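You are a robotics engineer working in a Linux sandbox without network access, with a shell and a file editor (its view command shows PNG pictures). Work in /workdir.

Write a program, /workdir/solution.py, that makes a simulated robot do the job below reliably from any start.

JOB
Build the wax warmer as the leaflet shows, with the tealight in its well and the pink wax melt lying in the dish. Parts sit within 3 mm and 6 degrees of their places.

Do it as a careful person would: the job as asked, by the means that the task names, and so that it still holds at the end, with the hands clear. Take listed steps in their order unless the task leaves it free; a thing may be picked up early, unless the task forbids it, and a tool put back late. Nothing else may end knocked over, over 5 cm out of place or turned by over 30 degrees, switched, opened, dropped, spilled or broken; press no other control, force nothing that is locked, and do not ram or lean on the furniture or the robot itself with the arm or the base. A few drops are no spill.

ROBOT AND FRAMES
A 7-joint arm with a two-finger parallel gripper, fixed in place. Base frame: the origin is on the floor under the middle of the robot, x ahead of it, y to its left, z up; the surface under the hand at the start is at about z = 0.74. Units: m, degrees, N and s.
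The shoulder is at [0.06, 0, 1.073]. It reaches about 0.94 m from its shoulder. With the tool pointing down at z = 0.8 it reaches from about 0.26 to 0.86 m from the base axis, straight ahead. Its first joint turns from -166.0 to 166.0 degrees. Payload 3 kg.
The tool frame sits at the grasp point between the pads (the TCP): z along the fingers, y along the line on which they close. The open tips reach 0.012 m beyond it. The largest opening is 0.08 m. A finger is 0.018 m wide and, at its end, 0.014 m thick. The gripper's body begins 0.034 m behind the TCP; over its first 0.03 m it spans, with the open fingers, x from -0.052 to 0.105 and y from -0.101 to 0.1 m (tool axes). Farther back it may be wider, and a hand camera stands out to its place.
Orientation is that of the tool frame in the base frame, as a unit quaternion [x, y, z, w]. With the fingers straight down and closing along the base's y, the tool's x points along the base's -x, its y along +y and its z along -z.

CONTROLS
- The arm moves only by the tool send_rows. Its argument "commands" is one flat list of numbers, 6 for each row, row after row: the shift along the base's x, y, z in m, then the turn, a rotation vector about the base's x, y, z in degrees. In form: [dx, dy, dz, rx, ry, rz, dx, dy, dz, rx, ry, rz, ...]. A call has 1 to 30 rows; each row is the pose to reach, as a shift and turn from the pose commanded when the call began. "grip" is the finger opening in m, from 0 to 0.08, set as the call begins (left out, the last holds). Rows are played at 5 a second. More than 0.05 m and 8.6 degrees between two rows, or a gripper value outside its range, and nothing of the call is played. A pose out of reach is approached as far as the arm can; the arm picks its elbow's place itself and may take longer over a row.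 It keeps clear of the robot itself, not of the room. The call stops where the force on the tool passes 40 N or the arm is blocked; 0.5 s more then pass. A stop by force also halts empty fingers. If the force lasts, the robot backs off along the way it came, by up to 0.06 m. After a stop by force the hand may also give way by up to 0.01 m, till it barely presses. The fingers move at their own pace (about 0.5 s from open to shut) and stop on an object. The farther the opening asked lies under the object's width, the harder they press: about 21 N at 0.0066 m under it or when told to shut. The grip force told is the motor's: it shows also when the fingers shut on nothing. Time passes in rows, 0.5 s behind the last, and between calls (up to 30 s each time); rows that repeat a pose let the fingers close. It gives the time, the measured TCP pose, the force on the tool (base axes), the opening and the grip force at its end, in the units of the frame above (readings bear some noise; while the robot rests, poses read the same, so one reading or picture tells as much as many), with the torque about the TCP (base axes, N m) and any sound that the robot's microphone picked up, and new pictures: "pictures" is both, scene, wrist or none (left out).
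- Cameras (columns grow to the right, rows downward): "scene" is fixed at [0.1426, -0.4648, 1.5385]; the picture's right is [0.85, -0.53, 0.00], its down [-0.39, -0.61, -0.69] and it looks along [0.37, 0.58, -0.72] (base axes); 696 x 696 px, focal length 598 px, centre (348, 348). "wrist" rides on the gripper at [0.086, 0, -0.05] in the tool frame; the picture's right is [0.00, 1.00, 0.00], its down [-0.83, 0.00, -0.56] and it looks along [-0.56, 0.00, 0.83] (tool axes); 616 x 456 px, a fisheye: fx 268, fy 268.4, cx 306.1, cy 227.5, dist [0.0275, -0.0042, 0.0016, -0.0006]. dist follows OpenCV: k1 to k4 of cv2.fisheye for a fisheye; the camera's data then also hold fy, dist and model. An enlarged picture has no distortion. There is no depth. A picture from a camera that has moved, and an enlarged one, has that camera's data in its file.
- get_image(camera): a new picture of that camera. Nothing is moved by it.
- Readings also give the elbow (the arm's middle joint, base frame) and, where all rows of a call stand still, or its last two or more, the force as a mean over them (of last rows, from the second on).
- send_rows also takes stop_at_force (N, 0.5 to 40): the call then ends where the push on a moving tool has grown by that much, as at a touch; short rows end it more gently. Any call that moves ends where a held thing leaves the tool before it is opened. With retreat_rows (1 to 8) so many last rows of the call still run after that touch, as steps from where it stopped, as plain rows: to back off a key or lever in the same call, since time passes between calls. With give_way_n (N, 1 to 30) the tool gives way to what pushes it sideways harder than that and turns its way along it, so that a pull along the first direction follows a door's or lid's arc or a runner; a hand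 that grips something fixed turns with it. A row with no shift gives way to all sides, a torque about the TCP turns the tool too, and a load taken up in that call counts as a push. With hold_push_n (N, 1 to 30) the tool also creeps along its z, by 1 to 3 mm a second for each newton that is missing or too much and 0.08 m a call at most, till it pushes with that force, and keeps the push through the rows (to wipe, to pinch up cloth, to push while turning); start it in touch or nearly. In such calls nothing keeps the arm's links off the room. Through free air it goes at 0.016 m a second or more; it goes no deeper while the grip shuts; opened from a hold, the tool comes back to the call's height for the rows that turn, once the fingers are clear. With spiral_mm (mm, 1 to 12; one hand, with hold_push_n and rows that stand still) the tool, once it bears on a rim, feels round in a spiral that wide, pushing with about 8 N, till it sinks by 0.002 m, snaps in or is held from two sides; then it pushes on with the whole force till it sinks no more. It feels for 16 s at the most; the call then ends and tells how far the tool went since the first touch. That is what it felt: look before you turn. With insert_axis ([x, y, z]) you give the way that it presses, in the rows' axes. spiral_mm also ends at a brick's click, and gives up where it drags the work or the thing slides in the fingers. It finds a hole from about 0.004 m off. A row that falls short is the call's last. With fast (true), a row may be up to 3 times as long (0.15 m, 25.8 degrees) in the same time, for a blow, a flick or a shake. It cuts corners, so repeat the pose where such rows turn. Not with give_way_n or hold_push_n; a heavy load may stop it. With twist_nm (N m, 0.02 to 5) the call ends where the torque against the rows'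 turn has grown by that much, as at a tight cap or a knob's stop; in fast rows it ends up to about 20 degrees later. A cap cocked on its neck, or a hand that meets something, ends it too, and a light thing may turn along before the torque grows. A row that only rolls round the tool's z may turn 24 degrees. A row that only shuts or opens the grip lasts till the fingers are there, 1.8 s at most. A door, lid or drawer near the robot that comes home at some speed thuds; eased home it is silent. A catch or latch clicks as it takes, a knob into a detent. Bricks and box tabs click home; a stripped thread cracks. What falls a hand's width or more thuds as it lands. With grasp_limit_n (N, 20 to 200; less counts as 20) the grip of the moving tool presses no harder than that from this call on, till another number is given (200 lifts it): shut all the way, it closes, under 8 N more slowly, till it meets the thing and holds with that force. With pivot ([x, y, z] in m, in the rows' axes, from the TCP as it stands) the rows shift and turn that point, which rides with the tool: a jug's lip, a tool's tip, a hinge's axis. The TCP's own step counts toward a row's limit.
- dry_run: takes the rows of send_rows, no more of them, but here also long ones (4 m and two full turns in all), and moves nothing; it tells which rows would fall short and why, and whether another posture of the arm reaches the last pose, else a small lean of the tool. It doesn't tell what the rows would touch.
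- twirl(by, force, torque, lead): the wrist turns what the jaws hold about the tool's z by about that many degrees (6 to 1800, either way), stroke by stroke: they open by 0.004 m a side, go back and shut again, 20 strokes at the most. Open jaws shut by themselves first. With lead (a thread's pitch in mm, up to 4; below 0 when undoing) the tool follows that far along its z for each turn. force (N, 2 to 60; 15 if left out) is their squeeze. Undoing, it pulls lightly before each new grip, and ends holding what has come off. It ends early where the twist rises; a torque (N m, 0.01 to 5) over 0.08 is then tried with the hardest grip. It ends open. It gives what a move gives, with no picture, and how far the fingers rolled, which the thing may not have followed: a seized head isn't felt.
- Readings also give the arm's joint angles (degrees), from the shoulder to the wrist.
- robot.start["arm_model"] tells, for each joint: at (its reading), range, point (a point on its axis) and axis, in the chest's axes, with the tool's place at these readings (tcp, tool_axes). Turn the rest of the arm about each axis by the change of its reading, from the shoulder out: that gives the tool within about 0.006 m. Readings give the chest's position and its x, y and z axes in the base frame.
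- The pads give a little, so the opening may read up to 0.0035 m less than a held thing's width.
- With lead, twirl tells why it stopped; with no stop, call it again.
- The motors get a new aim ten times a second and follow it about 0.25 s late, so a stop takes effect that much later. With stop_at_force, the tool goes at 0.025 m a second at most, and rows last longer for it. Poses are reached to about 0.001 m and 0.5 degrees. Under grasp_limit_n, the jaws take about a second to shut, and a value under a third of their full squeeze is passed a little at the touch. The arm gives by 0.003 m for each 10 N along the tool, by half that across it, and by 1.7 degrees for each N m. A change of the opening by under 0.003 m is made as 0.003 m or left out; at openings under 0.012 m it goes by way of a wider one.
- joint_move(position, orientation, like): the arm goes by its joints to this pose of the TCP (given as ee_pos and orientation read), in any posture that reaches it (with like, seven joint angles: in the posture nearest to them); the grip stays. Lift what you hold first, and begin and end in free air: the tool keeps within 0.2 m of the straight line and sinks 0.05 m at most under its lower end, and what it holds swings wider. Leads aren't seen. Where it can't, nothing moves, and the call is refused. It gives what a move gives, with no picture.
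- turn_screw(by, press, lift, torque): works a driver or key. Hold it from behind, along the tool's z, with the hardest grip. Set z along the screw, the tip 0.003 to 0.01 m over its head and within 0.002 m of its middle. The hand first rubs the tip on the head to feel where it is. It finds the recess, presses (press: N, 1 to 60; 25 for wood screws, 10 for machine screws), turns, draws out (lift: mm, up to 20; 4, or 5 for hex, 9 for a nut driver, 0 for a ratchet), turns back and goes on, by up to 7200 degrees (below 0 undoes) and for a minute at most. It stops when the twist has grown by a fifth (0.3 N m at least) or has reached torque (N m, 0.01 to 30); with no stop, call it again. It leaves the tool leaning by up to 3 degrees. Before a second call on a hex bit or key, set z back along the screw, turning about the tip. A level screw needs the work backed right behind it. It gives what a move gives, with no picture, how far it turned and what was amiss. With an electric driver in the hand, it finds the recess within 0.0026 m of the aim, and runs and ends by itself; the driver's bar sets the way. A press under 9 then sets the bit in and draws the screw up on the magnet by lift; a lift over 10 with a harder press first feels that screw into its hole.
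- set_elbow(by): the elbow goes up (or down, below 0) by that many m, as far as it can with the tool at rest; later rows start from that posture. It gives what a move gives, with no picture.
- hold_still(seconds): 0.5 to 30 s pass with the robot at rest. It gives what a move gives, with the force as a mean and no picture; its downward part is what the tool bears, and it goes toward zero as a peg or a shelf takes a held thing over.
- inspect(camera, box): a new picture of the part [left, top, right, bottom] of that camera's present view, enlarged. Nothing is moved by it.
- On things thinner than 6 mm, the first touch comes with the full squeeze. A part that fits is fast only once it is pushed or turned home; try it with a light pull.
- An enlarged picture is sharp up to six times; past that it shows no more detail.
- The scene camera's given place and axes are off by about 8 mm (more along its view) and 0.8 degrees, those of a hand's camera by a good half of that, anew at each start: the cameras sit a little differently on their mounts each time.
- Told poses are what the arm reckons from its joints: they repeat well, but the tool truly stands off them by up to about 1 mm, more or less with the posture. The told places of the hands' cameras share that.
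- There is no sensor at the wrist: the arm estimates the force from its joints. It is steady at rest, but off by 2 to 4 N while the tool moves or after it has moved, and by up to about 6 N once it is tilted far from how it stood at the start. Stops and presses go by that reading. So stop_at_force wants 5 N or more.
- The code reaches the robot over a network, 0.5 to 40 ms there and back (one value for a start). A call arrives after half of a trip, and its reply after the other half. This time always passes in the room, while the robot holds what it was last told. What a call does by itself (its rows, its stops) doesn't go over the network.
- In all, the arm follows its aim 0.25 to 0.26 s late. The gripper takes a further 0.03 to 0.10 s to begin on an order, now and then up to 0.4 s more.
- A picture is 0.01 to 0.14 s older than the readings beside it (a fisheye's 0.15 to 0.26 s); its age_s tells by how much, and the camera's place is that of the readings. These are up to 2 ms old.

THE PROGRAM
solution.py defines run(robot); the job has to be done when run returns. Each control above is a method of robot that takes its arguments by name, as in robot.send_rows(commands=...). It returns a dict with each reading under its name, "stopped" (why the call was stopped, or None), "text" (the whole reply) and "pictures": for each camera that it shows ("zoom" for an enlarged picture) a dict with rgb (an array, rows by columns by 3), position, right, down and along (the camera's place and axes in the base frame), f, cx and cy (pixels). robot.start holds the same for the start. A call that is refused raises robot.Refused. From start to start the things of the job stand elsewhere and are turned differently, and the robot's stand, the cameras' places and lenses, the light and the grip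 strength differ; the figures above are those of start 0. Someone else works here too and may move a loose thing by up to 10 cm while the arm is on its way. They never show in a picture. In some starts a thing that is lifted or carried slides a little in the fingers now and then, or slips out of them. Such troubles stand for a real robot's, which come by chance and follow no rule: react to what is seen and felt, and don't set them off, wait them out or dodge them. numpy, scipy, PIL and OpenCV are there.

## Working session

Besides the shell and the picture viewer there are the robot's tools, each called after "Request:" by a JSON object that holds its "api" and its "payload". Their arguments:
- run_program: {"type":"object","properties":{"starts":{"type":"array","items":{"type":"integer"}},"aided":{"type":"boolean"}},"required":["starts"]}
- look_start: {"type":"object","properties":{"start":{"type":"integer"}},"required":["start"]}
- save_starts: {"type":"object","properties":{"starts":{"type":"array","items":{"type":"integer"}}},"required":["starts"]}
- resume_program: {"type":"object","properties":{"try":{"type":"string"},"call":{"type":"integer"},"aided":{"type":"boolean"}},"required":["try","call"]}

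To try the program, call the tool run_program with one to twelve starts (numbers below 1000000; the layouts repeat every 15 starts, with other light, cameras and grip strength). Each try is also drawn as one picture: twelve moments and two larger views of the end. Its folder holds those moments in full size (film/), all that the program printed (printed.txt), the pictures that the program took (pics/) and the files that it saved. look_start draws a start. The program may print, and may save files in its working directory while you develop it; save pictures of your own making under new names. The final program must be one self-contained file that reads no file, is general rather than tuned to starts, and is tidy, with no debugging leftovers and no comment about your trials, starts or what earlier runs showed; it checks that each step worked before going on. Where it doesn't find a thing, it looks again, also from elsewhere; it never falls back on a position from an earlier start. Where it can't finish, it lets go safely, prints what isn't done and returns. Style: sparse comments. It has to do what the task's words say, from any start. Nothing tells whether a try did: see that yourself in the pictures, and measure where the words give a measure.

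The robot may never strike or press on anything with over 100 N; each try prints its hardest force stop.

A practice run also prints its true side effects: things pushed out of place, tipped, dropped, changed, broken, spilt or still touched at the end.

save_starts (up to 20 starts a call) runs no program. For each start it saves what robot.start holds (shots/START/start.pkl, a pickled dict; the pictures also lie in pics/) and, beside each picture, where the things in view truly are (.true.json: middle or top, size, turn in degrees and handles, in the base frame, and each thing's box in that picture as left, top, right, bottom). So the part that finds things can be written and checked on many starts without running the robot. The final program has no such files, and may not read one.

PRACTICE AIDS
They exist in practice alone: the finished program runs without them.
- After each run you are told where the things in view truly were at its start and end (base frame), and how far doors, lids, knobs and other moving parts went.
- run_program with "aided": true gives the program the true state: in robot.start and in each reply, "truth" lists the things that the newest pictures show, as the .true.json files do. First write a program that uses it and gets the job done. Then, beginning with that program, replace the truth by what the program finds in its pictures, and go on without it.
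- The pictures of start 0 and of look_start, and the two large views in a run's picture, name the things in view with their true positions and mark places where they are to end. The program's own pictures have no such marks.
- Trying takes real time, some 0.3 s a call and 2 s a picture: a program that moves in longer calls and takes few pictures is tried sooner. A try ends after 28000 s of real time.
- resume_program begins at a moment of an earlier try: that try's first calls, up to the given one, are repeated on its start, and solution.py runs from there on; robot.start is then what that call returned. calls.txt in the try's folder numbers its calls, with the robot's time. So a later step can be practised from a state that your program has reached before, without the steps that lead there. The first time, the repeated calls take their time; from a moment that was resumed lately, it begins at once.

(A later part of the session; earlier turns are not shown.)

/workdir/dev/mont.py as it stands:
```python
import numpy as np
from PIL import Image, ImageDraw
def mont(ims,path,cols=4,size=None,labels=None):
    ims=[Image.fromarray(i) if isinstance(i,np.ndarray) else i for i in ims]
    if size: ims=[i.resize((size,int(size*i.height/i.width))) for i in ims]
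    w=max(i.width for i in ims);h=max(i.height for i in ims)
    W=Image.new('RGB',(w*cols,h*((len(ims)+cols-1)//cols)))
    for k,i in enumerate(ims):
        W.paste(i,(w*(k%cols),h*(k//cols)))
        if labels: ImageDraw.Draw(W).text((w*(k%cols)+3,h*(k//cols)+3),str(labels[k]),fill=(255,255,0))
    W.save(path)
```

```bash
cd /workdir && cat src/g_build.py dev/tail.py dev/ed.py
```

```text
def grip_pose(name, tilt, side=1, deep=True):
    """The tool's pose in the frame of the part that it holds."""
    if name == 'ring':
        return shift(0, side * (RING_R + RING_BORE) / 2, tip_depth(tilt) + (-0.007 if deep else 0.0012)) @ tilted(tilt)
    if name == 'dish':
        return shift(0, side * 0.0393, DISH_H - 0.001) @ turn('x', -side * DISH_FLARE) @ tilted(tilt)
    tips = {'tealight': WELL_DEPTH + 0.002, 'post': 0.05, 'melt': 0.009}[kind(name)]
    return shift(z=tips + tip_depth(tilt)) @ tilted(tilt)


class Builder(Finder):
    """Takes the parts one by one and sets them in."""

    def __init__(self, robot):
        super().__init__(robot)
        self.refused = robot.Refused
        self.origin = None
        self.failed = []

    def seats(self, name):
        """The free places for a part, by the number of their hole; the one to fill first comes first."""
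        support = self.world.poses[PARTS[kind(name)].support]
        if kind(name) == 'post':
            places = apply(support, hole_places(FOOT_H - HOLE_DEPTH))
            free = sorted(set(range(3)) - set(self.holes.values()), key=lambda i: -norm(places[i, :2]))
            return {i: upright(places[i]) for i in free}
        height = {'tealight': FOOT_H - WELL_DEPTH, 'ring': FOOT_H - HOLE_DEPTH + POST_SHOULDER,
                  'dish': RING_H - DISH_SEAT, 'melt': DISH_FLOOR}[name]
        return {None: upright(place_of(support) + UP * height, yaw_of(support))}

    def seat(self, name):
        return next(iter(self.seats(name).values()))

    def spins(self, T, grip):
        """Tool poses that hold a round part at T, the first one facing as the tool now does."""
        now = azimuth(self.arm.aim[:3, 1]) - azimuth((T @ inv(grip))[:3, 1])
        return T @ spun(now + np.arange(0, 360, 10.0)) @ inv(grip)

    def shunned(self, tools):
        """A handicap for poses like those in which something has already gone wrong."""
        return sum(1.5 * ((turn_size(tools, T) < 25) & (norm(place_of(tools) - place_of(T), axis=1) < 0.03))
                   for T in self.failed)

    def placings(self, name, grip):
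        part, seat = PARTS[kind(name)], self.seat(name)
        tools = seat @ spun([0, 120, 240]) @ inv(grip) if name == 'ring' else self.spins(seat, grip)
        touching = ['foot'] if kind(name) in ('tealight', 'post') else self.done
        return tools, self.cost(tools, part.release, touching, part.depth + 0.04) + self.shunned(tools)

    def grips(self, name):
        """Ways to take a part as it lies: a handicap, and tool poses that all hold it alike."""
        T = self.world.poses[name]
        if kind(name) == 'post' and lean_of(T) > 30:
            for along, tilt, way in itertools.product((0.062, 0.07, 0.05, 0.04), (19, 10, 0, -20, -35, -45), (0, 180)):
                at = apply(T, UP * along) + UP * (tip_depth(tilt) - POST_R + 0.0017)
                yield abs(along - 0.062) * 40, np.array([upright(at, azimuth(T[:3, 2]) + way) @ tilted(tilt)])
            return
        sides = (1, -1) if name in ('ring', 'dish') else (1,)
        for deep, tilt, side in itertools.product((True, False)[:1 + (name == 'ring')], (0, 10, -10, 19, -20, -30, -38), sides):
            picks = self.spins(T, inv(grip_pose(name, tilt, side, deep)))
            if name == 'ring' and deep:
                picks = picks[~self.over_rails(picks)]
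            if len(picks):
                yield abs(tilt) / 12 + 3 * (not deep), picks

    def over_rails(self, tools):
        """Whether fingers that reach below the ring would meet its rest."""
        poses = self.world.poses
        if 'rest' not in poses:
            return np.full(len(tools), abs(poses['ring'][2, 3] - TABLE - REST_H) < 0.004)
        reach = PARTS['ring'].opening / 2 + 0.016
        fingers = np.vstack([box((-0.011, 0.011), (side * 0.012, side * reach), (0.004, 0.012), 0.004) for side in (-1, 1)])
        tools = inv(poses['rest']) @ tools
        p = fingers @ tools[:, :3, :3].swapaxes(1, 2) + tools[:, None, :3, 3]
        return np.any((abs(p[..., 0]) < REST_L / 2 + 0.003) & (abs(abs(p[..., 1]) - RAIL_OFFSET) < RAIL_W / 2 + 0.003)
                      & (p[..., 2] < REST_H + 0.001), axis=1)

    def plan(self, name):
        """The best pose to take a part in, with a view to setting it in afterwards."""
        arm, T, part = self.arm, self.world.poses[name], PARTS[kind(name)]
        touching = [name, 'table', self.world.parents.get(name)] + ['rest'] * (name == 'ring')
        tips = np.vstack(finger_blocks(part.opening))
        best = np.inf, None
        for handicap, picks in self.grips(name):
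            if handicap >= best[0]:
                continue
            cost = handicap + self.cost(picks, part.opening, touching, HOVER) + self.shunned(picks)
            cost += np.minimum(turn_size(picks, arm.aim) / 20, 0.4)
            cost[(picks[:, 2, :3] @ tips.T).min(1) + picks[:, 2, 3] < TABLE] = np.inf
            places = None
            for i in np.argsort(cost):
                if cost[i] >= best[0]:
                    break
                if places is None or name == 'ring':
                    places, costs = self.placings(name, inv(picks[i]) @ T)
                total = cost[i] + np.min(costs + abs(arm.posture(places)[3] - arm.posture(picks[i])[3]) / 150)
                best = min(best, (total, picks[i]), key=lambda option: option[0])
        if best[1] is None:
            raise Trouble(f'the {kind(name)} cannot be reached')
        return best[1]

    def approach(self, name):
        """Brings the open fingers just over a part, looking on the way whether it is still there."""
        arm, world, part = self.arm, self.world, PARTS[kind(name)]
        unclear = None
        for _ in range(8):
            thing = 'holder' if world.parents.get(name) == 'holder' else name
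            self.travel(shift(z=HOVER) @ self.plan(name))
            if not self.measure(thing) and (unclear is None or gap(unclear, world.poses[name]) > 0.002):
                self.find(thing)
                unclear = world.poses[name]
                continue
            pick, T = self.plan(name), world.poses[name]
            if gap(shift(z=HOVER) @ pick, arm.aim) > 0.02 or turn_size(pick, arm.aim) > 5:
                continue
            above = top_of(name, T) + 0.008 + world.hang(pick, part.opening)
            arm.move(at_height(pick, above))
            seen = self.measure(thing)
            if gap(world.poses[name], T) < 0.004 and (seen or unclear is not None and gap(unclear, T) < 0.002):
                pick = pose((middle_of(name, world.poses[name]) - middle_of(name, T)) * [1, 1, 0]) @ pick
                arm.move(at_height(pick, above))
                return pick
            unclear = None if seen else T
        raise Trouble(f'the {kind(name)} would not stay in one place')

    def pick(self, name):
        arm, world, part = self.arm, self.world, PARTS[kind(name)]
        arm.open(part.opening)
        pick = self.approach(name)
        if arm.feel(pick) > 0.002:
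            raise Missed(f'the fingers met something on the way to the {kind(name)}', pick)
        arm.shut()
        if not part.widths[0] < arm.opening < part.widths[1]:
            raise Missed(f'the fingers did not close on the {kind(name)}', pick)
        self.origin, self.grip = pick, inv(pick) @ world.poses[name]
        world.held = name, self.grip
        world.forget(name)
        arm.least_width = part.widths[0] * 0.7
        arm.rise(0.025, 0.04)

    def best_placing(self, name, loyalty):
        tools, cost = self.placings(name, self.world.held[1])
        if np.isinf(cost.min()):
            raise Trouble(f'the place for the {kind(name)} cannot be reached')
        turning = abs(self.arm.posture(tools)[3] - self.arm.roll) / 150
        return tools[np.argmin(cost + turning + np.minimum(turn_size(tools, self.arm.aim) / 20, 1) * loyalty)]

    def line_up(self, name):
        """Brings the load just over its place, measuring both on the way; gives the pose to lower it to."""
        arm, part = self.arm, PARTS[kind(name)]
        high, low = shift(z=part.depth + 0.03), shift(z=part.depth + 0.008)
        goal, trusted = self.best_placing(name, 0), False
        for _ in range(6):
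            self.travel(high @ goal)
            if not self.measure(part.support) and not trusted:
                self.find(part.support)
                trusted = True
            if not self.measure_load():
                raise Missed(f'it is not clear how the {kind(name)} lies in the fingers', goal)
            goal = self.best_placing(name, 2)
            if gap(high @ goal, arm.aim) > 0.02 or turn_size(goal, arm.aim) > 8:
                continue
            arm.move(high @ goal, 0.05)
            if arm.feel(low @ goal) > 0.003:
                continue
            arm.rest()
            self.measure(part.support)
            self.measure_load()
            goal = self.best_placing(name, 100)
            if gap(low @ goal, arm.aim) < 0.004:
                return goal
        raise Missed(f'the {kind(name)} could not be lined up', goal)

    def lower(self, name, goal):
        arm, part = self.arm, PARTS[kind(name)]
        arm.move(shift(z=part.depth + 0.004) @ goal, 0.05)
        for force in (7, 12) if kind(name) == 'post' else (7,):
            arm.feel(shift(z=0.0015 if name == 'melt' else -0.003) @ goal, force)
            if arm.tool[2, 3] - goal[2, 3] < min(0.004, part.depth / 2):
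                break
        else:
            if part.support == 'foot':
                arm.rest(3, hold_push_n=8, spiral_mm=3, insert_axis=[0, 0, -1])
        if arm.tool[2, 3] - goal[2, 3] > min(0.006, part.depth * 0.7):
            raise Missed(f'the {kind(name)} did not go in', goal)
        if name == 'ring' and self.measure_load() and lean_of(arm.tool @ self.world.held[1]) > 3:
            raise Missed('the ring hangs on a pin', goal)

    def let_go(self):
        arm, world = self.arm, self.world
        name, grip = world.held
        T = arm.tool @ grip
        arm.open(PARTS[kind(name)].release)
        world.held = None
        world.put(name, T)
        arm.move(at_height(arm.aim, top_of(name, T) + 0.045), 0.08)

    def put_back(self):
        self.travel(shift(z=0.05) @ self.origin)
        self.arm.feel(shift(z=-0.002) @ self.origin)
        self.let_go()

    def sits_right(self, name):
        """Whether a part is known to be in one of its places; if so it counts as set in."""
        T = self.world.poses[name]
        for hole, seat in self.seats(name).items():
            off = middle_of(name, T) - middle_of(name, seat)
            if norm(off[:2]) < 0.0024 and -0.004 < off[2] < 0.0025 and lean_of(T) < (2.5 if name == 'ring' else 4):
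                self.world.attach(name, seat, 'foot')
                self.done.append(name)
                if hole is not None:
                    self.holes[name] = hole
                return True
        return False

    def confirm(self, name):
        """Looks whether a part that was let go is in its place, from two more sides if in doubt."""
        part = PARTS[kind(name)]
        self.measure(part.support)
        seat = self.seat(name)
        view = self.eyes.close_up(body_of(name, seat))
        model = {'post': lambda eye: post_edges(eye, HOLE_DEPTH), 'tealight': lambda eye: tealight_edges(eye, sunk=True),
                 'ring': lambda eye: ring_edges(eye, holes=False)}.get(kind(name), part.edges)
        free = [0.003, 0.003, 0.003, 3, 3, 0.01]
        spread = {'post': [0.0005, 0.0005, 0.004, 1, 1, 0.01], 'ring': free, 'dish': free}.get(kind(name), LEVEL)
        fit = Fit(view, model, seat, spread, 0.004, tolerance=part.tolerance)
        if fit.good(0.6) and fit.evenness > 0.6:
            self.world.put(name, fit.T)
            if self.sits_right(name):
                return
        self.find(name)
        self.measure(part.support)
        if not self.sits_right(name):
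            raise Trouble(f'the {kind(name)} does not sit right')

    def install(self, name):
        world = self.world
        if not world.held:
            if name in self.lost or name not in world.poses:
                self.find(name)
                self.lost.discard(name)
            if self.sits_right(name):
                return
            self.pick(name)
        self.lower(name, self.line_up(name))
        self.let_go()
        self.confirm(name)

    def recover(self, name, trouble):
        """Gets the hand clear after a step went wrong, and marks what has to be looked for again."""
        arm, world = self.arm, self.world
        if isinstance(trouble, Missed):
            self.failed.append(trouble.tool)
        if isinstance(trouble, Dropped):
            T = arm.tool @ world.held[1]
            world.held = None
            world.put(name, upright([T[0, 3], T[1, 3], TABLE]))
        if not world.held:
            self.lost.add(name)
            arm.open(max(arm.opening + 0.004, PARTS[kind(name)].release))
        arm.rise(0.04, 0.05)

    def build(self):
        self.lost = set()
        self.take_stock(self.calibrate(), ['holder', 'tealight', 'ring', 'dish', 'melt'])
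        tries = dict.fromkeys(ORDER, 0)
        while len(self.done) < len(ORDER):
            name = ORDER[len(self.done)]
            tries[name] += 1
            try:
                self.install(name)
            except (Trouble, self.refused) as trouble:
                self.recover(name, trouble)
                if tries[name] == 6:
                    raise
                if self.world.held and tries[name] == 3:
                    self.put_back()
                    self.lost.add(name)
        self.arm.rise(0.08)


def run(robot):
    Builder(robot).build()


# ---- development tracing ----
import pickle as _pk, sys as _sys, traceback as _tb, time as _time
np.set_printoptions(precision=1, suppress=True, linewidth=200)
_LOG=[]; _FITS=[]; _TRACE=[]; _print=print
def _say(*a): _flush(); _TRACE.append(' '.join(str(x) for x in a))
def print(*a): _say('SAID',*a); _print(*a)
def _mm(T): return '%s lean %.1f yaw %.0f'%(place_of(T)*1e3,lean_of(T),yaw_of(T))
def _things(r):
    t=r.get('truth')
    return [] if not t else (t['things'] if isinstance(t,dict) else t)
_NAMES={'warmer foot':'foot','tealight':'tealight','dish ring':'ring','wax dish':'dish','wax melt':'melt','post holder':'holder','brass post':'post'}
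_H=dict(foot=.022,tealight=.016,ring=.006,dish=.029,melt=.017,holder=.022,post=.085)
def _png(a): return cv2.imencode('.png',np.asarray(a))[1].tobytes()
class _Rec:
    def __init__(s,r): s.r=r; s.start=r.start; s.Refused=r.Refused; s.keep('start',{},r.start); s.truth={t['name']:t for t in _things(r.start)}; s.p=r.start['ee_pos']
    def keep(s,n,k,rep):
        c=dict(rep); c['pictures']={a:dict(p,rgb=_png(p['rgb'])) for a,p in rep.get('pictures',{}).items()}
        for p in rep.get('pictures',{}).values(): p['call']=len(_LOG)
        _LOG.append((n,k,c))
    def __getattr__(s,n):
        f=getattr(s.r,n)
        def g(**k):
            rep=f(**k); s.keep(n,k,rep)
            for t in _things(rep):
                if t['name']=='brass post' or n=='send_rows': continue
                o=s.truth.get(t['name']); s.truth[t['name']]=t
                if o and (norm(np.subtract(o['centre'],t['centre']))>.003 or abs(wrap(o['yaw']-t['yaw']))>4) and norm(np.subtract(t['centre'],s.p))>.09 and t['name']!='ring rest': _say('  MOVED',t['name'],o['centre'],t['centre'],o['yaw'],t['yaw'],t['tilt'])
            s.p=rep.get('ee_pos',s.p)
            if 'wrist_force' in rep and n not in('inspect','get_image'):
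                o={a:b for a,b in k.items() if a not in('commands','insert_axis')}
                ex=[l for l in rep['text'].split('\n') if l.split(':')[0] not in('time','ee_pos','orientation','wrist_force','ft_torque','grip_width','finger_force','joint angles','elbow','chest position','chest axes',"joints allow a turn about the tool's z of") and 'mean' not in l and not l.startswith('truth')]
                _say('  #%d t%.0f %s'%(len(_LOG)-1,rep['time'],'rows%d'%(len(k['commands'])//6) if 'commands' in k else n),o or '',np.array(rep['ee_pos'])*1e3,'F',np.array(rep['wrist_force']),'w%.1f'%(rep['grip_width']*1e3),' | '.join(ex).replace('the force on the tool changed by as much as was asked','force').replace("; the commanded pose now lies on the row's line, as far along as the tool got",'').replace('; the commanded pose is now the measured one','')[:300])
            return rep
        return g
_view0=View.__init__
def _view(s,picture,*a,**k): _view0(s,picture,*a,**k); s.call=picture.get('call',0)
View.__init__=_view
_fit0=Fit.__init__
def _fit(s,view,model,guess,*a,**k):
    _fit0(s,view,model,guess,*a,**k)
    fr_=_sys._getframe(1); who=fr_.f_code.co_name
    while 'name' not in fr_.f_locals and (fr_.f_code.co_name.startswith('<') or fr_.f_code.co_name in ('fit','best_fit')): fr_=fr_.f_back
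    who=fr_.f_code.co_name
    while 'name' not in fr_.f_locals and fr_.f_code.co_name!='calibrate' and fr_.f_back: fr_=fr_.f_back
    nm=kind(fr_.f_locals.get('name','foot'))
    fr=a[2] if who=='measure_load' else None
    rel=' d%s'%((place_of(s.T)-place_of(guess))*1e3) if fr is None else ' inhand d%s r%s'%((place_of(inv(fr)@s.T)-place_of(inv(fr)@guess))*1e3,Rotation.from_matrix((inv(fr)@s.T@inv(guess)@fr)[:3,:3]).as_rotvec(degrees=True))
    tr=[t for t in _things(_LOG[view.call][2]) if _NAMES.get(t['name'])==nm]; t=None
    if tr:
        c=apply(s.T,[0,0,_H[nm]/2]); t=min(tr,key=lambda t:norm(c-t['centre'])); rel+=' ERR%s tilt%s'%((c-t['centre'])*1e3,t['tilt'])
        if fr is not None: rel+=' TRUE%s'%((apply(inv(fr),t['centre'])-apply(inv(fr)@guess,[0,0,_H[nm]/2]))*1e3)
    s.line=('    fit%d @%d %s %s %s q%.2f e%.2f n%d %s%s'%(len(_FITS),view.call,who,nm,'zoom' if view.dist is None else 'wide',s.quality,s.evenness,s.count,_mm(s.T),rel))
    _FITS.append(dict(call=view.call,name=nm,who=who,guess=guess,args=a,kw=k,T=s.T,camera=view.T,free=_png(view.free),colour=view.table_colour,q=s.quality,truth=t,
                      points=np.vstack([e[0] for e in model(apply(inv(s.T),view.eye))]),bad=s.pixels[~s.inliers] if s.count else []))
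    _PEND.append(s)
Fit.__init__=_fit
_PEND=[]
def _flush():
    best={}
    for s in _PEND:
        key=(s.view.call,s.line.split()[3],s.line.split()[2]=='measure_load'); n=best.get(key,(0,None))
        best[key]=(n[0]+1,s if n[1] is None or getattr(s,'chosen',0) or (not getattr(n[1],'chosen',0) and (s.evenness>n[1].evenness+.1 if key[2] else s.count>n[1].count+3)) else n[1])
    _PEND.clear()
    for n,s in best.values(): _TRACE.append(s.line+(' x%d'%n if n>1 else ''))
_jf0=joint_fit
def joint_fit(views,model,guess,middle,tolerance):
    n=len(_PEND); m=len(_FITS); r=_jf0(views,model,guess,middle,tolerance); del _PEND[n:]; del _FITS[m:-2]
    c=apply(r[1],[0,0,middle]); tr=[t for v in views for t in _things(_LOG[v.call][2])]; t=min(tr,key=lambda t:norm(c-t['centre'])) if tr else None
    if r[0]>.35: _say('    joint fit%d %.2f %s'%(len(_FITS)-2,r[0],_mm(r[1])),'' if t is None else '%s ERR%s tilt%s'%(t['name'],(c-t['centre'])*1e3,t['tilt']))
    return r
_tr0=Trouble.__init__
def _tr(s,*a): _tr0(s,*a); _say('TROUBLE',type(s).__name__,*a)
Trouble.__init__=_tr
def _wrap(cls,n):
    f=getattr(cls,n)
    def g(s,*a,**k):
        _say(n,*[x for x in a if isinstance(x,str) or isinstance(x,list) and x and isinstance(x[0],str)])
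        r=f(s,*a,**k)
        if n=='take_stock': _say('   ',{a:[int(x) for x in place_of(T)*1e3] for a,T in s.world.poses.items()},'leaflet',None if s.world.leaflet is None else _mm(s.world.leaflet))
        if n=='calibrate': _say('    offset',s.eyes.offset*1e3,'mount',place_of(s.eyes.mount)*1e3,Rotation.from_matrix(s.eyes.mount[:3,:3]).as_rotvec(degrees=True)*10,_mm(s.world.poses['foot']))
        if n=='examine': _say('    examined',r,_mm(s.world.poses[a[0]]) if r else '')
        return r
    setattr(cls,n,g)
for _n in ('survey','take_stock','calibrate','find','pick','line_up','confirm','recover','put_back','examine'):
    if hasattr(Builder,_n): _wrap(Builder,_n)
_run=run
def run(robot):
    t0=_time.process_time()
    try: _run(_Rec(robot))
    except Trouble as e: print('Trouble',e)
    except Exception: print(_tb.format_exc()[-600:])
    finally:
        _say('cpu %.0f calls %d'%(_time.process_time()-t0,len(_LOG)))
        if '_REPLAY' in globals(): _print('\n'.join(_TRACE))
        else: _pk.dump((_LOG,_FITS),open('log.pkl','wb')); open('source.txt','w').write(_SOURCE); open('trace.txt','w').write('\n'.join(_TRACE)+'\n')
def sub(f,a,b):
    f='/workdir/src/'+{'a':'a_geometry.py','b':'b_view.py','c':'c_search.py','d':'d_arm.py','e':'e_eyes.py','f':'f_job.py','g':'g_build.py','t':'../dev/tail.py'}[f]
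    s=open(f).read(); assert s.count(a)==1,(f,s.count(a),a); open(f,'w').write(s.replace(a,b))
```

```bash
cd /workdir && ls runs | tail -12; cat dev/sum.sh dev/lib.py dev/show.py dev/dump.py; grep -n "TROUBLE\|MOVED\|SAID" runs/011_*/trace.txt | cut -c1-220
```

```text
010_start12
010_start13
010_start14
010_start6
010_start8
010_start9
011_start0
011_start1
011_start12
011_start14
011_start6
011_start9
#!/bin/bash
for d in "$@"; do for r in /workdir/runs/$d*; do echo "== $r $(grep -c spiral_mm $r/trace.txt) spirals $(grep ^cpu $r/trace.txt)"; grep -E "MOVED|TROUBLE|SAID|DROP|^find|^put_back|sound|left the|slid|blocked|short" $r/trace.txt | cut -c1-${W:-170}; done; done
import glob,sys,pickle,json,time,os
sys.path.insert(0,'/workdir/dev')
from mont import mont
for f in sorted(glob.glob('/workdir/src/*.py')): exec(compile(open(f).read(),f,'exec'))
np.set_printoptions(precision=4,suppress=True,linewidth=170)
def img(v): return np.clip(v.rgb*170,0,255).astype(np.uint8)
def overlay(v,model,T,fit=None):
    im=img(v); im[v.free==0]=(im[v.free==0]*.6+[0,0,70]).astype(np.uint8)
    for P,_,_,_ in model(apply(inv(T),v.eye)):
        for q in np.clip(v.project(apply(T,P)),-999,2000): cv2.circle(im,tuple(int(a*16) for a in q),14,(255,0,0),-1,cv2.LINE_AA,4)
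    if fit is not None and fit.count:
        for q in fit.pixels[~fit.inliers]: cv2.circle(im,tuple(int(a*16) for a in q),18,(0,255,0),-1,cv2.LINE_AA,4)
    return im
NAMES={'warmer foot':'foot','tealight':'tealight','dish ring':'ring','wax dish':'dish','wax melt':'melt','post holder':'holder','brass post':'post'}
def layout(s):
    T={}
    for c in('scene','wrist'):
        for t in json.load(open(f'/workdir/shots/{s%15}/pics/000_{c}.true.json'))['things']:
            if t['name'] in NAMES and (c=='scene' or t['name']!='brass post'): T.setdefault(NAMES[t['name']],[]).append(t)
    T['holder']=[T['post'][1]]
    return T

class FakeRobot:
    def __init__(s,n): s.start=pickle.load(open(f'/workdir/shots/{n}/start.pkl','rb'))
def builder(n):
    b=Builder(FakeRobot(n)); L=layout(n)
    for k in('foot','tealight','ring','dish','melt'):
        t=L[k][0]; b.note(k,upright(t['centre'][:2]+[t['foot_top_z'][0]],t['yaw']+90))
    t=L['holder'][0]; b.note('holder',upright(t['centre'][:2]+[TABLE],t['yaw']))
    b.world.leaflet=find_leaflet(View(b.robot.start['pictures']['scene']))[1]
    return b
def load_run(prefix):
    return pickle.load(open(glob.glob(f'/workdir/runs/{prefix}')[0]+'/log.pkl','rb'))
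def unpng(b): return cv2.imdecode(np.frombuffer(b,np.uint8),cv2.IMREAD_UNCHANGED)
def picture(LOG,i):
    p=list(LOG[i][2]['pictures'].values())[-1]; return dict(p,rgb=unpng(p['rgb']))
def fit_view(LOG,f):
    v=View(picture(LOG,f['call']),table_colour=f['colour']); v.T=f['camera']; v.free=unpng(f['free']); return v
# show.py RUN fitnumbers... | cN (picture of call N)
exec(open('/workdir/dev/lib.py').read())
ims=[];labels=[]
for a in sys.argv[1:]:
    if 'start' in a: LOG,F=load_run(a); continue
    if a[0]=='c': ims.append(picture(LOG,int(a[1:]))['rgb']); labels.append(a); continue
    f=F[int(a)]; v=fit_view(LOG,f); im=picture(LOG,f['call'])['rgb'].copy(); im[v.free==0]=(im[v.free==0]*.75+[0,0,50]).astype(np.uint8)
    for q in np.clip(v.project(apply(f['T'],f['points'])),-999,2000): cv2.circle(im,tuple(int(a*16) for a in q),16,(255,0,0),-1,cv2.LINE_AA,4)
    for q in f['bad']: cv2.circle(im,tuple(int(a*16) for a in q),20,(0,255,0),-1,cv2.LINE_AA,4)
    ims.append(im); labels.append('%s q%.2f'%(a,f['q']))
c=min(len(ims),3 if len(ims)<=6 else 4); mont(ims,'/workdir/a.png',c,min(600,1500//c),labels)
# dump.py RUN firstcall [lastcall]: trace from the log
exec(open('/workdir/dev/lib.py').read())
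np.set_printoptions(precision=1)
LOG,F=load_run(sys.argv[1]); a=int(sys.argv[2]); b=int(sys.argv[3]) if len(sys.argv)>3 else 9999
H=dict(foot=.022,tealight=.016,ring=.006,dish=.029,melt=.017,holder=.022,post=.085)
for c,(n,k,r) in enumerate(LOG):
    if not (a if a>=0 else len(LOG)+a)<=c<=b: continue
    if 'ee_pos' in r: print(c,n,{x:y for x,y in k.items() if x!='commands'},np.array(r['ee_pos'])*1e3,np.array(r['wrist_force']),'w%.1f'%(r['grip_width']*1e3),(r['stopped'] or '')[:30])
    fs=[(i,f) for i,f in enumerate(F) if f['call']==c]
    for i,f in fs[:1]:
        cc=apply(f['T'],[0,0,H[f['name']]/2]); print('   fit',i,c,f['name'],f['who'],'q%.2f'%f['q'],cc*1e3,'lean %.1f'%lean_of(f['T']),'truth',f['truth'] and (f['truth']['centre'],f['truth']['tilt']),'x%d'%len(fs))
runs/011_start1/trace.txt:76:TROUBLE Missed the post did not go in
runs/011_start1/trace.txt:92:TROUBLE Missed the post did not go in
runs/011_start1/trace.txt:108:TROUBLE Missed the post did not go in
runs/011_start1/trace.txt:136:TROUBLE Trouble the post cannot be reached
runs/011_start1/trace.txt:150:TROUBLE Trouble the post cannot be reached
runs/011_start1/trace.txt:164:TROUBLE Trouble the post cannot be reached
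runs/011_start1/trace.txt:168:SAID Trouble the post cannot be reached
runs/011_start14/trace.txt:228:TROUBLE Missed the melt did not go in
runs/011_start14/trace.txt:242:TROUBLE Missed the melt did not go in
runs/011_start14/trace.txt:256:TROUBLE Missed the melt did not go in
runs/011_start14/trace.txt:267:  MOVED wax melt [0.55, 0.095, 0.867] [0.753, 0.215, 0.748] -20.0 -68.0 0
```

```bash
cd /workdir && awk '/TROUBLE Dropped/{f=1} f' runs/011_start1/trace.txt | cut -c1-200 | head -60; grep -B8 "TROUBLE Dropped" runs/011_start1/trace.txt | cut -c1-220
```

```text
(no output)
```

```bash
cd /workdir && sed -n 48,170p runs/011_start1/trace.txt | cut -c1-230
```

```text
  #40 t59 rows2 {'grip': 0.048} [500.6 612.5 775.9] F [-0.2  0.3  0.4] w48.0 
  #41 t61 rows7  [500.4 611.5 817.5] F [-0.6  1.4  0.5] w48.0 
confirm tealight
    fit37 @42 fit foot zoom q0.93 e0.97 n149 [500.3 611.7 740.2] lean 0.0 yaw 50 d[0.1 0.1 0.1] ERR[ 1.3 -0.3  0.2] tilt0 x5
    fit42 @43 confirm tealight zoom q1.00 e1.00 n72 [500.4 611.6 756.2] lean 0.0 yaw 55 d[ 0.1 -0.   0. ] ERR[ 1.4 -0.4  0.2] tilt0
pick post1
  #44 t62 rows2 {'grip': 0.034} [500.4 611.5 817.5] F [-0.5  1.5  0.5] w33.9 
  #45 t65 rows13  [394.2 516.9 889.4] F [-0.1  0.7  0.6] w33.9 
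    fit43 @46 fit holder zoom q1.00 e1.00 n102 [352.2 535.4 740.1] lean 0.0 yaw 156 d[-0.4  1.7  0.1] ERR[ 1.2 -0.6  0.1] tilt0
  #47 t67 rows6  [393.6 517.  852.3] F [-0.3  1.1  1. ] w33.9 
    fit44 @48 fit holder zoom q0.99 e0.99 n102 [351.8 535.3 739.9] lean 0.0 yaw 156 d[-0.3 -0.1 -0.3] ERR[ 0.8 -0.7 -0.1] tilt0
  #49 t68 rows3  [393.7 517.  852.4] F [-0.3  1.1  1. ] w33.9 
  #50 t71 rows7 {'stop_at_force': 7.0} [393.1 517.3 809.9] F [-0.1  0.5  0.2] w33.9 
  #51 t72 rows4 {'grip': 0.0} [393.1 517.3 810. ] F [0.  0.6 0.4] w12.1 
  #52 t74 rows8  [393.1 516.6 834.5] F [-0.2  0.7 -1.2] w11.3 
line_up post1
  #53 t78 rows17  [530.  647.  855.9] F [-0.3  0.7 -0.4] w11.3 
    fit45 @54 fit foot wide q0.78 e0.90 n132 [500.  611.3 740.1] lean 0.1 yaw 50 d[-0.2 -0.4 -0.1] ERR[ 1.  -0.7  0.1] tilt0 x5
    fit51 @55 measure_load post wide q0.99 e0.97 n145 [531.4 648.3 780.1] lean 1.2 yaw 96 inhand d[ 0.2 -0.5 -0.8] r[0.1 0.8 0.1] ERR[ 0.9 -0.4  0.6] tilt0 TRUE[-0.2  0.5 -0.3] x4
  #56 t80 rows4  [529.7 646.  868.2] F [ 0.5  2.1 -0.7] w11.3 
  #57 t82 rows5 {'stop_at_force': 7.0} [529.6 646.6 845.7] F [ 0.7  0.7 -0.2] w11.3 
  #58 t83 rows2  [529.6 646.6 845.9] F [ 0.7  0.7 -0.1] w11.3 
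    fit54 @59 fit foot wide q0.77 e0.88 n117 [499.9 611.3 740.1] lean 0.1 yaw 50 d[-0.2  0.1  0. ] ERR[ 0.9 -0.6  0.1] tilt0 x5
    fit59 @60 measure_load post wide q0.99 e0.95 n144 [529.2 646.5 770.2] lean 1.1 yaw 96 inhand d[ 0.5  0.4 -0.1] r[-0.2  0.9  0.2] ERR[ 0.9 -0.  -0.3] tilt1 TRUE[ 0.2  1.  -0.4]
  #61 t84 rows3  [528.7 646.9 842.2] F [ 0.8  0.8 -0.3] w11.3 
  #62 t85 rows5 {'stop_at_force': 7} [529.5 646.7 837.6] F [0.4 0.4 1.2] w11.3 stopped in row 4: force
  #63 t87 rows4 {'stop_at_force': 12} [529.8 647.2 837.2] F [0.7 1.  0.5] w11.3 stopped in row 4: force
  #64 t104 rows3 {'hold_push_n': 8, 'spiral_mm': 3} [530.  644.7 835.5] F [-1.8  3.9  9.7] w11.3 the tool went since the first touch: [0.0004, -0.0023, -0.0016]
TROUBLE Missed the post did not go in
recover post1
  #65 t106 rows9  [531.  642.3 870.1] F [-0.5  0.  -0.1] w11.3 
line_up post1
  #66 t108 rows9  [529.2 647.2 867.4] F [0.  0.7 0.1] w11.3 
    fit60 @67 fit foot wide q0.98 e0.99 n173 [499.9 611.5 740.1] lean 0.1 yaw 49 d[-0.   0.2 -0. ] ERR[ 0.9 -0.5  0.1] tilt0
    fit61 @68 measure_load post wide q0.99 e0.95 n141 [527.3 647.1 793.1] lean 2.4 yaw 66 inhand d[ 1.9  0.8 -1.5] r[-0.6  2.1  0.1] ERR[ 2.   0.2 -0.5] tilt3 TRUE[ 2.3  1.  -1.9]
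  #69 t110 rows3  [528.6 646.2 866.5] F [ 0.   0.2 -0.2] w11.3 
  #70 t111 rows5 {'stop_at_force': 7.0} [528.5 646.4 844.2] F [0.2 0.5 0.6] w11.3 
  #71 t112 rows2  [528.6 646.4 844.4] F [0.2 0.5 0.6] w11.3 
    fit62 @72 fit foot wide q0.97 e0.95 n154 [500.  611.3 740.1] lean 0.1 yaw 50 d[ 0.1 -0.2  0. ] ERR[ 1.  -0.7  0.1] tilt0
    fit63 @73 measure_load post wide q0.95 e0.82 n136 [529.5 646.8 770. ] lean 0.3 yaw 66 inhand d[ 1.9  0.8 -1.3] r[-0.6  2.1  0.1] ERR[ 1.7 -0.3 -0.5] tilt1 TRUE[ 1.7  1.3 -1.9] x4
  #74 t114 rows3  [528.7 646.4 840.5] F [0.3 0.7 1. ] w11.3 
  #75 t115 rows5 {'stop_at_force': 7} [528.9 646.9 835.6] F [0.7 0.6 1.6] w11.3 stopped in row 4: force
  #76 t116 rows4 {'stop_at_force': 12} [529.2 647.2 835.4] F [0.9 0.8 1.5] w11.3 stopped in row 3: force
  #77 t134 rows3 {'hold_push_n': 8, 'spiral_mm': 3} [528.3 644.6 834.3] F [1.6 1.9 9.6] w11.3 the tool went since the first touch: [-0.0004, -0.0023, -0.0012]
TROUBLE Missed the post did not go in
recover post1
  #78 t136 rows9  [527.2 643.2 868.4] F [-0.2  1.3 -0.6] w11.3 
line_up post1
  #79 t139 rows13  [529.5 644.9 866.5] F [ 0.9 -0.4  0.3] w11.3 
    fit67 @80 fit foot wide q0.77 e0.90 n138 [500.3 611.4 740.2] lean 0.1 yaw 50 d[0.3 0.  0.1] ERR[ 1.3 -0.6  0.2] tilt0 x5
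    fit73 @81 measure_load post wide q0.99 e0.95 n140 [529.7 644.6 793.1] lean 1.1 yaw 126 inhand d[-1.4  0.7  1.6] r[-0.4 -0.6  0.2] ERR[ 0.7  0.4 -0.4] tilt2 TRUE[-0.5  1.1  1.2] x4
  #82 t140 rows3  [529.6 644.7 865.4] F [ 0.4 -0.5  0.2] w11.3 
  #83 t142 rows5 {'stop_at_force': 7.0} [529.8 645.4 843.5] F [1.6 0.1 0.9] w11.3 
  #84 t143 rows2  [529.9 645.4 843.2] F [1.5 0.  0.9] w11.3 
    fit76 @85 fit foot wide q0.80 e0.88 n128 [500.2 611.1 740.2] lean 0.1 yaw 50 d[-0.1 -0.2 -0.1] ERR[ 1.2 -0.8  0.2] tilt0 x5
    fit81 @86 measure_load post wide q0.99 e0.95 n139 [529.9 645.6 769.7] lean 1.3 yaw 125 inhand d[ 0.8 -0.1  0.1] r[0.1 1.1 0.2] ERR[ 1.1  1.5 -0.8] tilt1 TRUE[ 1.5  0.9 -0.7]
  #87 t144 rows3  [530.  645.1 839.6] F [ 1.9 -0.1  0.4] w11.3 
  #88 t146 rows5 {'stop_at_force': 7} [529.9 645.3 835. ] F [ 1.9 -0.2  1.9] w11.3 stopped in row 4: force
  #89 t147 rows4 {'stop_at_force': 12} [529.5 645.7 834.9] F [ 1.6 -0.4  2.7] w11.3 stopped in row 4: force
  #90 t164 rows3 {'hold_push_n': 8, 'spiral_mm': 3} [527.  646.6 834. ] F [ 0.8 -1.9  8.6] w11.3 the tool went since the first touch: [-0.0025, 0.0011, -0.0008]
TROUBLE Missed the post did not go in
recover post1
  #91 t166 rows9  [525.6 646.9 868.6] F [ 0.8  1.1 -0.3] w11.3 
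put_back
  #92 t170 rows15  [392.9 517.3 859.7] F [-0.1  0.7  0.2] w11.3 
  #93 t172 rows8 {'stop_at_force': 7.0} [392.6 517.5 833.7] F [-0.2  1.2  2.4] w11.3 stopped in row 6: force
  #94 t173 rows2 {'grip': 0.03} [392.6 517.5 833.7] F [-0.2  1.3  1.3] w30.4 
  #95 t175 rows8  [392.8 517.  890. ] F [0.2 1.2 0.3] w30.4 
find post1
examine post1
  #96 t177 rows4  [392.8 517.3 942.3] F [0.7 1.6 0.7] w30.4 
  #98 t181 rows18  [393.  517.6 942.7] F [-0.4  1.2  1.1] w30.4 
    joint fit84 0.61 [463.5 559.  731. ] lean 82.4 yaw 44 brass post ERR[ 2.   4.8 -9.4] tilt90
    joint fit86 0.73 [404.6 612.7 733.8] lean 78.4 yaw 30 brass post ERR[ 2.8  0.1 -3.7] tilt90
    examined False 
survey
  #101 t184 rows11  [ 186.4  409.5 1030. ] F [0.6 1.1 1. ] w30.4 
  #103 t187 rows9  [ 357.5  273.6 1029.7] F [0.3 1.5 0.5] w30.4 
  #105 t189 rows9  [ 443.9   73.4 1029.6] F [-0.3  1.1  0.7] w30.4 
examine post1
  #107 t193 rows16  [429.9 580.1 885.8] F [0.4 0.3 0.4] w30.4 
  #109 t197 rows18  [430.1 580.7 885.7] F [0.7 1.4 0.6] w30.4 
    joint fit88 0.48 [399.8 608.8 744.7] lean 89.9 yaw 46 brass post ERR[ 1.9 -1.2 -1.2] tilt90
    joint fit90 0.85 [461.1 551.9 744.4] lean 89.4 yaw 47 brass post ERR[ 0.9 -0.2 -1.1] tilt90
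    joint fit92 0.44 [403.1 605.9 744.2] lean 89.5 yaw 46 brass post ERR[ 5.1 -4.1 -1.4] tilt90
    examined True [461.1 551.9 744.4] lean 89.4 yaw 47
pick post1
  #111 t199 rows2 {'grip': 0.034} [430.1 580.7 885.9] F [0.7 1.5 0.7] w34.3 
TROUBLE Trouble the post cannot be reached
recover post1
  #112 t200 rows2 {'grip': 0.0383} [430.1 580.7 885.9] F [0.7 1.5 0.6] w38.2 
  #113 t202 rows9  [430.2 580.5 925.9] F [-0.1  1.4  0.7] w38.2 
find post1
examine post1
  #114 t203 rows3  [429.6 581.2 884.5] F [0.8 0.3 0.5] w38.2 
  #116 t208 rows18  [430.3 580.8 885. ] F [0.  0.4 0.2] w38.2 
    joint fit94 0.86 [461.1 552.1 744.1] lean 89.5 yaw 47 brass post ERR[ 0.8 -0.1 -1.5] tilt90
    joint fit96 0.86 [461.  552.1 744.2] lean 89.5 yaw 47 brass post ERR[ 0.8 -0.1 -1.5] tilt90
    joint fit98 0.57 [404.3 604.6 744.5] lean 89.9 yaw 47 brass post ERR[ 6.4 -5.3 -1.5] tilt90
    examined True [461.1 552.1 744.1] lean 89.5 yaw 47
pick post1
  #118 t209 rows2 {'grip': 0.034} [430.3 580.8 885. ] F [0.  0.4 0.3] w34.3 
TROUBLE Trouble the post cannot be reached
recover post1
  #119 t211 rows2 {'grip': 0.0383} [430.3 580.8 885. ] F [0.  0.4 0.2] w38.2 
  #120 t213 rows9  [430.  580.5 924.5] F [-0.1  0.8  0.6] w38.2 
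find post1
examine post1
  #121 t214 rows3  [430.  580.9 884.3] F [0.2 0.7 0.7] w38.2 
  #123 t218 rows18  [430.  581.  884.4] F [-0.7  1.   0.7] w38.2 
    joint fit100 0.80 [461.  552.1 743.9] lean 89.3 yaw 46 brass post ERR[ 0.8 -0.1 -1.5] tilt90
    joint fit102 0.80 [461.  552.1 743.9] lean 89.2 yaw 46 brass post ERR[ 0.8 -0.1 -1.6] tilt90
    joint fit104 0.46 [402.9 606.  744.1] lean 89.9 yaw 47 brass post ERR[ 5.  -3.9 -1.9] tilt90
    examined True [461.  552.1 743.9] lean 89.3 yaw 46
pick post1
  #125 t220 rows2 {'grip': 0.034} [430.  581.  884.5] F [-0.7  1.   0.7] w34.3 
TROUBLE Trouble the post cannot be reached
recover post1
  #126 t221 rows2 {'grip': 0.0383} [430.  581.  884.5] F [-0.6  1.   0.7] w38.2 
  #127 t224 rows9  [429.9 580.8 924.3] F [0.3 1.  0.7] w38.2 
SAID Trouble the post cannot be reached
cpu 17 calls 128
```

```bash
cd /workdir && sed -n 200,300p runs/011_start14/trace.txt | cut -c1-230
```

```text
  #175 t218 rows4 {'grip': 0.0} [751.8 214.6 761.3] F [ 0.4 -0.3 -0.7] w33.0 
  #176 t220 rows8  [752.4 214.1 786.3] F [ 1.7  0.8 -4.6] w33.0 
line_up melt
  #177 t224 rows16  [549.9  92.6 901.2] F [0.  1.9 0. ] w33.0 
    fit170 @178 fit dish zoom q0.92 e0.91 n153 [548.8  91.9 820.3] lean 0.0 yaw 17 d[-1.4 -0.3 -1. ] ERR[-0.2 -0.1 -1.2] tilt0 x5
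    fit176 @179 measure_load melt wide q0.79 e0.88 n62 [557.8  93.6 877.7] lean 42.4 yaw -19 inhand d[ 2.6  0.  -4. ] r[-0.3 -4.3 -0.5] ERR[ 2.2  0.9 -4. ] tilt0 TRUE[ 5.3 -0.6 -7.6] x4
  #180 t226 rows10  [558.3  93.4 901.8] F [-1.9 -0.2 -1. ] w33.0 
    fit179 @181 fit dish zoom q0.92 e0.87 n119 [549.4  92.2 820.4] lean 0.0 yaw 18 d[0.6 0.2 0. ] ERR[ 0.4  0.2 -1.1] tilt0 x5
    fit184 @182 measure_load melt wide q0.92 e0.92 n58 [545.2  91.7 885.4] lean 10.9 yaw -13 inhand d[ 3.2 -0.  -6.3] r[ 0.1 10.8 -0. ] ERR[-3.2 -0.1  1.7] tilt42 TRUE[-1.6 -0.3 -4.4]
  #183 t228 rows4  [558.9  93.4 897.6] F [-1.3 -0.6 -0.8] w33.0 
    fit185 @184 fit dish zoom q0.87 e0.79 n94 [549.3  92.1 820.6] lean 0.0 yaw 17 d[-0.2 -0.1  0.2] ERR[ 0.3  0.1 -0.9] tilt0 x5
    fit190 @185 measure_load melt wide q0.88 e0.88 n60 [552.3  92.3 876.2] lean 9.6 yaw -13 inhand d[ 1.1 -0.2 -2.8] r[0.5 1.  0. ] ERR[-2.1  0.2 -1.4] tilt32 TRUE[-1.1 -0.6 -4.2] x4
  #186 t230 rows4  [559.2  94.3 899.3] F [-1.8  0.9 -0.8] w33.0 
    fit197 @187 fit dish zoom q0.97 e0.95 n128 [549.3  92.1 820.4] lean 0.0 yaw 16 d[3.8 1.2 0. ] ERR[ 0.3  0.1 -1.1] tilt0 x5
    fit199 @188 measure_load melt wide q0.92 e0.92 n58 [546.4  92.7 883.1] lean 10.1 yaw -13 inhand d[ 3.5 -0.1 -6.7] r[ 0.1 11.3 -0.1] ERR[-3.1 -0.1  2.4] tilt41 TRUE[-1.3 -0.3 -4.1]
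  #189 t231 rows4  [559.   93.7 897.4] F [-0.7  2.  -1.3] w33.0 
    fit202 @190 fit dish zoom q0.87 e0.80 n96 [549.   92.3 820.7] lean 0.0 yaw 14 d[ 1.  -3.9 -0. ] ERR[ 0.   0.3 -0.8] tilt0 x5
    fit206 @191 measure_load melt wide q0.89 e0.94 n68 [553.3  92.9 875.7] lean 12.7 yaw -13 inhand d[-0.3  0.  -0.4] r[-0.4 -3.5 -0.2] ERR[-1.6 -0.4 -2. ] tilt31 TRUE[-1.4  0.1 -2.3] x4
  #192 t233 rows6  [559.3  93.9 899.8] F [-0.9 -0.2 -1.9] w33.0 
    fit209 @193 fit dish zoom q0.96 e0.94 n124 [549.3  92.2 820.5] lean 0.0 yaw 14 d[ 0.3 -0.1 -0.2] ERR[ 0.3  0.2 -1. ] tilt0
    fit210 @194 measure_load melt wide q0.91 e0.93 n75 [549.   92.7 880.2] lean 0.5 yaw -13 inhand d[ 0.1  0.2 -0.3] r[-0.3  0.4  0.1] ERR[-2.  -0.4 -1.3] tilt44 TRUE[-2.   0.3 -1.6]
  #195 t234 rows3  [559.2  93.9 898.9] F [-1.8  0.2 -1.3] w33.0 
  #196 t236 rows5 {'stop_at_force': 7.0} [559.3  93.8 877. ] F [ 0.1  1.  -0.7] w33.0 
  #197 t237 rows2  [559.3  93.8 877.3] F [ 0.1  1.  -0.7] w33.0 
    fit211 @198 fit dish zoom q0.98 e0.98 n126 [549.3  92.1 820.7] lean 0.0 yaw 14 d[ 0.  -0.1  0.1] ERR[ 0.3  0.1 -0.8] tilt0
    fit212 @199 measure_load melt wide q0.89 e0.91 n72 [549.1  92.5 858. ] lean 0.5 yaw -13 inhand d[-0.   0.1 -0.6] r[-0.3  0.4  0. ] ERR[-1.9  0.4 -1.5] tilt44 TRUE[-1.9 -0.6 -2.1]
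  #200 t238 rows3  [559.4  93.8 872.7] F [-0.5  0.7 -0.8] w33.0 
  #201 t240 rows4 {'stop_at_force': 7} [559.3  93.9 860.4] F [-2.8  2.3  1. ] w33.0 stopped in row 4: force
TROUBLE Missed the melt did not go in
recover melt
  #202 t242 rows9  [559.2  94.1 900.4] F [-1.8  0.4 -3.1] w33.0 
line_up melt
  #203 t244 rows9  [557.5  99.4 899.1] F [-0.3  1.3 -0.4] w33.0 
    fit213 @204 fit dish zoom q0.93 e0.89 n121 [549.4  92.3 820.4] lean 0.0 yaw 14 d[ 0.   0.2 -0.2] ERR[ 0.3  0.3 -0.1] tilt0
    fit214 @205 measure_load melt wide q0.92 e0.93 n76 [549.2  92.9 879.7] lean 0.7 yaw 17 inhand d[ 0.1  0.1 -0.5] r[-0.   0.7  0.1] ERR[-1.7 -1.  -1.8] tilt44 TRUE[-2.  -0.2 -2.3]
  #206 t246 rows3  [557.5  99.3 899.1] F [-0.3  1.4 -0.5] w33.0 
  #207 t247 rows5 {'stop_at_force': 7.0} [557.3  99.4 876.8] F [ 1.4  0.7 -0.5] w33.0 
  #208 t248 rows2  [557.3  99.4 877. ] F [ 1.4  0.8 -0.5] w33.0 
    fit215 @209 fit dish zoom q0.94 e0.89 n119 [549.2  92.3 820.7] lean 0.0 yaw 14 d[-0.1  0.1  0.3] ERR[0.2 0.4 0.2] tilt0
    fit216 @210 measure_load melt wide q0.90 e0.92 n75 [549.2  93.1 857.8] lean 0.7 yaw 17 inhand d[-0.1  0.1 -0.7] r[-0.   0.7  0.1] ERR[-1.7 -0.8 -1.7] tilt44 TRUE[-2.1 -0.3 -2.4]
  #211 t249 rows3  [557.4  99.6 873.3] F [ 0.7  0.7 -1.5] w33.0 
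  #212 t251 rows4 {'stop_at_force': 7} [557.7  99.6 860.4] F [ 1.3  0.6 -1.5] w33.0 stopped in row 4: force
TROUBLE Missed the melt did not go in
recover melt
  #213 t253 rows9  [557.4  99.6 900.6] F [ 1.4  0.4 -2.6] w33.0 
line_up melt
  #214 t256 rows9  [553.5 102.4 898.6] F [ 0.2  2.  -2. ] w33.0 
    fit217 @215 fit dish zoom q0.90 e0.85 n117 [548.9  92.4 820.4] lean 0.1 yaw 14 d[-0.3  0.1 -0.4] ERR[-0.1  0.4 -0.1] tilt0 x5
    fit222 @216 measure_load melt wide q0.91 e0.93 n75 [549.4  93.  879.5] lean 0.5 yaw 47 inhand d[-0.2  0.4 -0.8] r[-0.5  0.4  0.3] ERR[-0.6 -1.  -1. ] tilt43 TRUE[-1.3  0.1 -1.8]
  #217 t257 rows3  [553.5 102.3 898.6] F [ 0.1  2.  -1.9] w33.0 
  #218 t258 rows5 {'stop_at_force': 7.0} [553.1 102.8 876.5] F [0.9 2.2 1. ] w33.0 
  #219 t259 rows2  [552.9 102.8 876.2] F [0.9 2.2 1. ] w33.0 
    fit223 @220 fit dish zoom q0.95 e0.92 n123 [549.   92.6 820.7] lean 0.1 yaw 14 d[0.1 0.2 0.3] ERR[-0.   0.6  0.2] tilt0
    fit224 @221 measure_load melt wide q0.91 e0.93 n75 [548.8  93.4 857.2] lean 0.5 yaw 47 inhand d[-0.2  0.3 -0.9] r[-0.5  0.4  0.2] ERR[-1.1 -1.6 -1.3] tilt43 TRUE[-2.1 -0.2 -2.2]
  #222 t261 rows3  [552.8 102.6 872.8] F [0.  1.1 1.4] w33.0 
  #223 t262 rows4 {'stop_at_force': 7} [553.1 102.6 860.1] F [-0.6  0.4  1.4] w33.0 stopped in row 4: force
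TROUBLE Missed the melt did not go in
recover melt
  #224 t264 rows9  [553.  102.1 900.2] F [ 0.1  1.5 -2.9] w33.0 
put_back
  #225 t268 rows16  [752.1 214.6 811.3] F [ 0.2 -0.4 -1.4] w33.0 
  #226 t271 rows8 {'stop_at_force': 7.0} [752.5 215.  761.5] F [0.2 0.5 2.2] w33.0 stopped in row 8: force
  #227 t272 rows2 {'grip': 0.037} [752.5 215.  761.4] F [0.1 0.6 1.7] w37.0 
  #228 t274 rows7  [752.6 214.5 808.9] F [ 0.4 -1.8 -2.5] w37.0 
find melt
examine melt
  #229 t276 rows6  [752.6 215.3 885.3] F [-0.1  0.4 -1.6] w37.0 
  MOVED wax melt [0.55, 0.095, 0.867] [0.753, 0.215, 0.748] -20.0 -68.0 0
  #231 t280 rows18  [752.8 215.3 885.9] F [-1.4  0.3 -1.9] w37.0 
    joint fit225 0.85 [753.7 216.  738.8] lean 9.4 yaw 0 wax melt ERR[-0.5  0.3 -0.9] tilt0
    joint fit227 0.86 [753.7 216.  738.8] lean 9.8 yaw -0 wax melt ERR[-0.6  0.3 -0.8] tilt0
    joint fit229 0.86 [753.7 216.  738.9] lean 9.8 yaw -1 wax melt ERR[-0.5  0.3 -0.7] tilt0
    joint fit231 0.85 [753.7 216.  738.8] lean 9.6 yaw 91 wax melt ERR[-0.5  0.3 -0.8] tilt0
    joint fit233 0.86 [753.7 216.  738.8] lean 9.7 yaw -179 wax melt ERR[-0.5  0.3 -0.8] tilt0
    joint fit235 0.86 [753.7 216.1 738.8] lean 9.6 yaw -92 wax melt ERR[-0.5  0.3 -0.9] tilt0
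    examined False 
survey
  #234 t285 rows15  [ 340.3  294.5 1029.8] F [-0.9 -0.6 -0.8] w37.0 
  #236 t287 rows9  [ 438.6  100.6 1029.7] F [-1.4  1.7  0.1] w37.0 
  #238 t290 rows9  [ 434.8 -116.6 1029.6] F [-2.4  1.1 -0.5] w37.0 
examine melt
  #240 t293 rows15  [754.1 215.4 887.5] F [-2.  -0.3 -2. ] w37.0 
  #242 t298 rows18  [754.  215.7 888.2] F [ 0.  -0.1  0. ] w37.0 
    joint fit237 0.85 [753.6 216.1 738.1] lean 8.4 yaw -0 wax melt ERR[-0.4  0.4 -1.5] tilt0
    joint fit239 0.85 [753.6 216.1 738.1] lean 8.3 yaw -0 wax melt ERR[-0.4  0.4 -1.5] tilt0
    joint fit241 0.85 [753.6 216.1 738.1] lean 8.4 yaw -1 wax melt ERR[-0.4  0.4 -1.5] tilt0
    joint fit243 0.83 [753.7 216.1 738.1] lean 8.4 yaw 91 wax melt ERR[-0.4  0.4 -1.5] tilt0
    joint fit245 0.83 [753.7 216.  738.2] lean 8.6 yaw -180 wax melt ERR[-0.4  0.4 -1.4] tilt0
    joint fit247 0.84 [753.7 216.1 738.1] lean 8.8 yaw -91 wax melt ERR[-0.4  0.4 -1.5] tilt0
    examined False 
survey
  #245 t302 rows14  [ 400.1  347.4 1030. ] F [-0.6  0.3 -0.7] w37.0 
  #247 t304 rows10  [ 516.8  119.2 1029.3] F [ 0.1  0.9 -1.4] w37.0 
  #249 t307 rows10  [ 511.8 -137.8 1029.5] F [-1.   1.1 -0.6] w37.0 
examine melt
  #251 t311 rows15  [754.4 215.8 888. ] F [0.  1.6 0.1] w37.0 
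  #253 t315 rows18  [754.9 215.7 887.9] F [-2.6 -0.4 -1.6] w37.0 
    joint fit249 0.85 [753.9 216.  738.9] lean 9.0 yaw -0 wax melt ERR[-0.2  0.3 -0.7] tilt0
    joint fit251 0.85 [753.9 215.9 738.9] lean 8.8 yaw -0 wax melt ERR[-0.2  0.2 -0.7] tilt0
    joint fit253 0.85 [753.8 215.9 738.8] lean 8.6 yaw -4 wax melt ERR[-0.2  0.3 -0.8] tilt0
    joint fit255 0.85 [753.8 216.1 738.8] lean 8.8 yaw 92 wax melt ERR[-0.3  0.4 -0.8] tilt0
```

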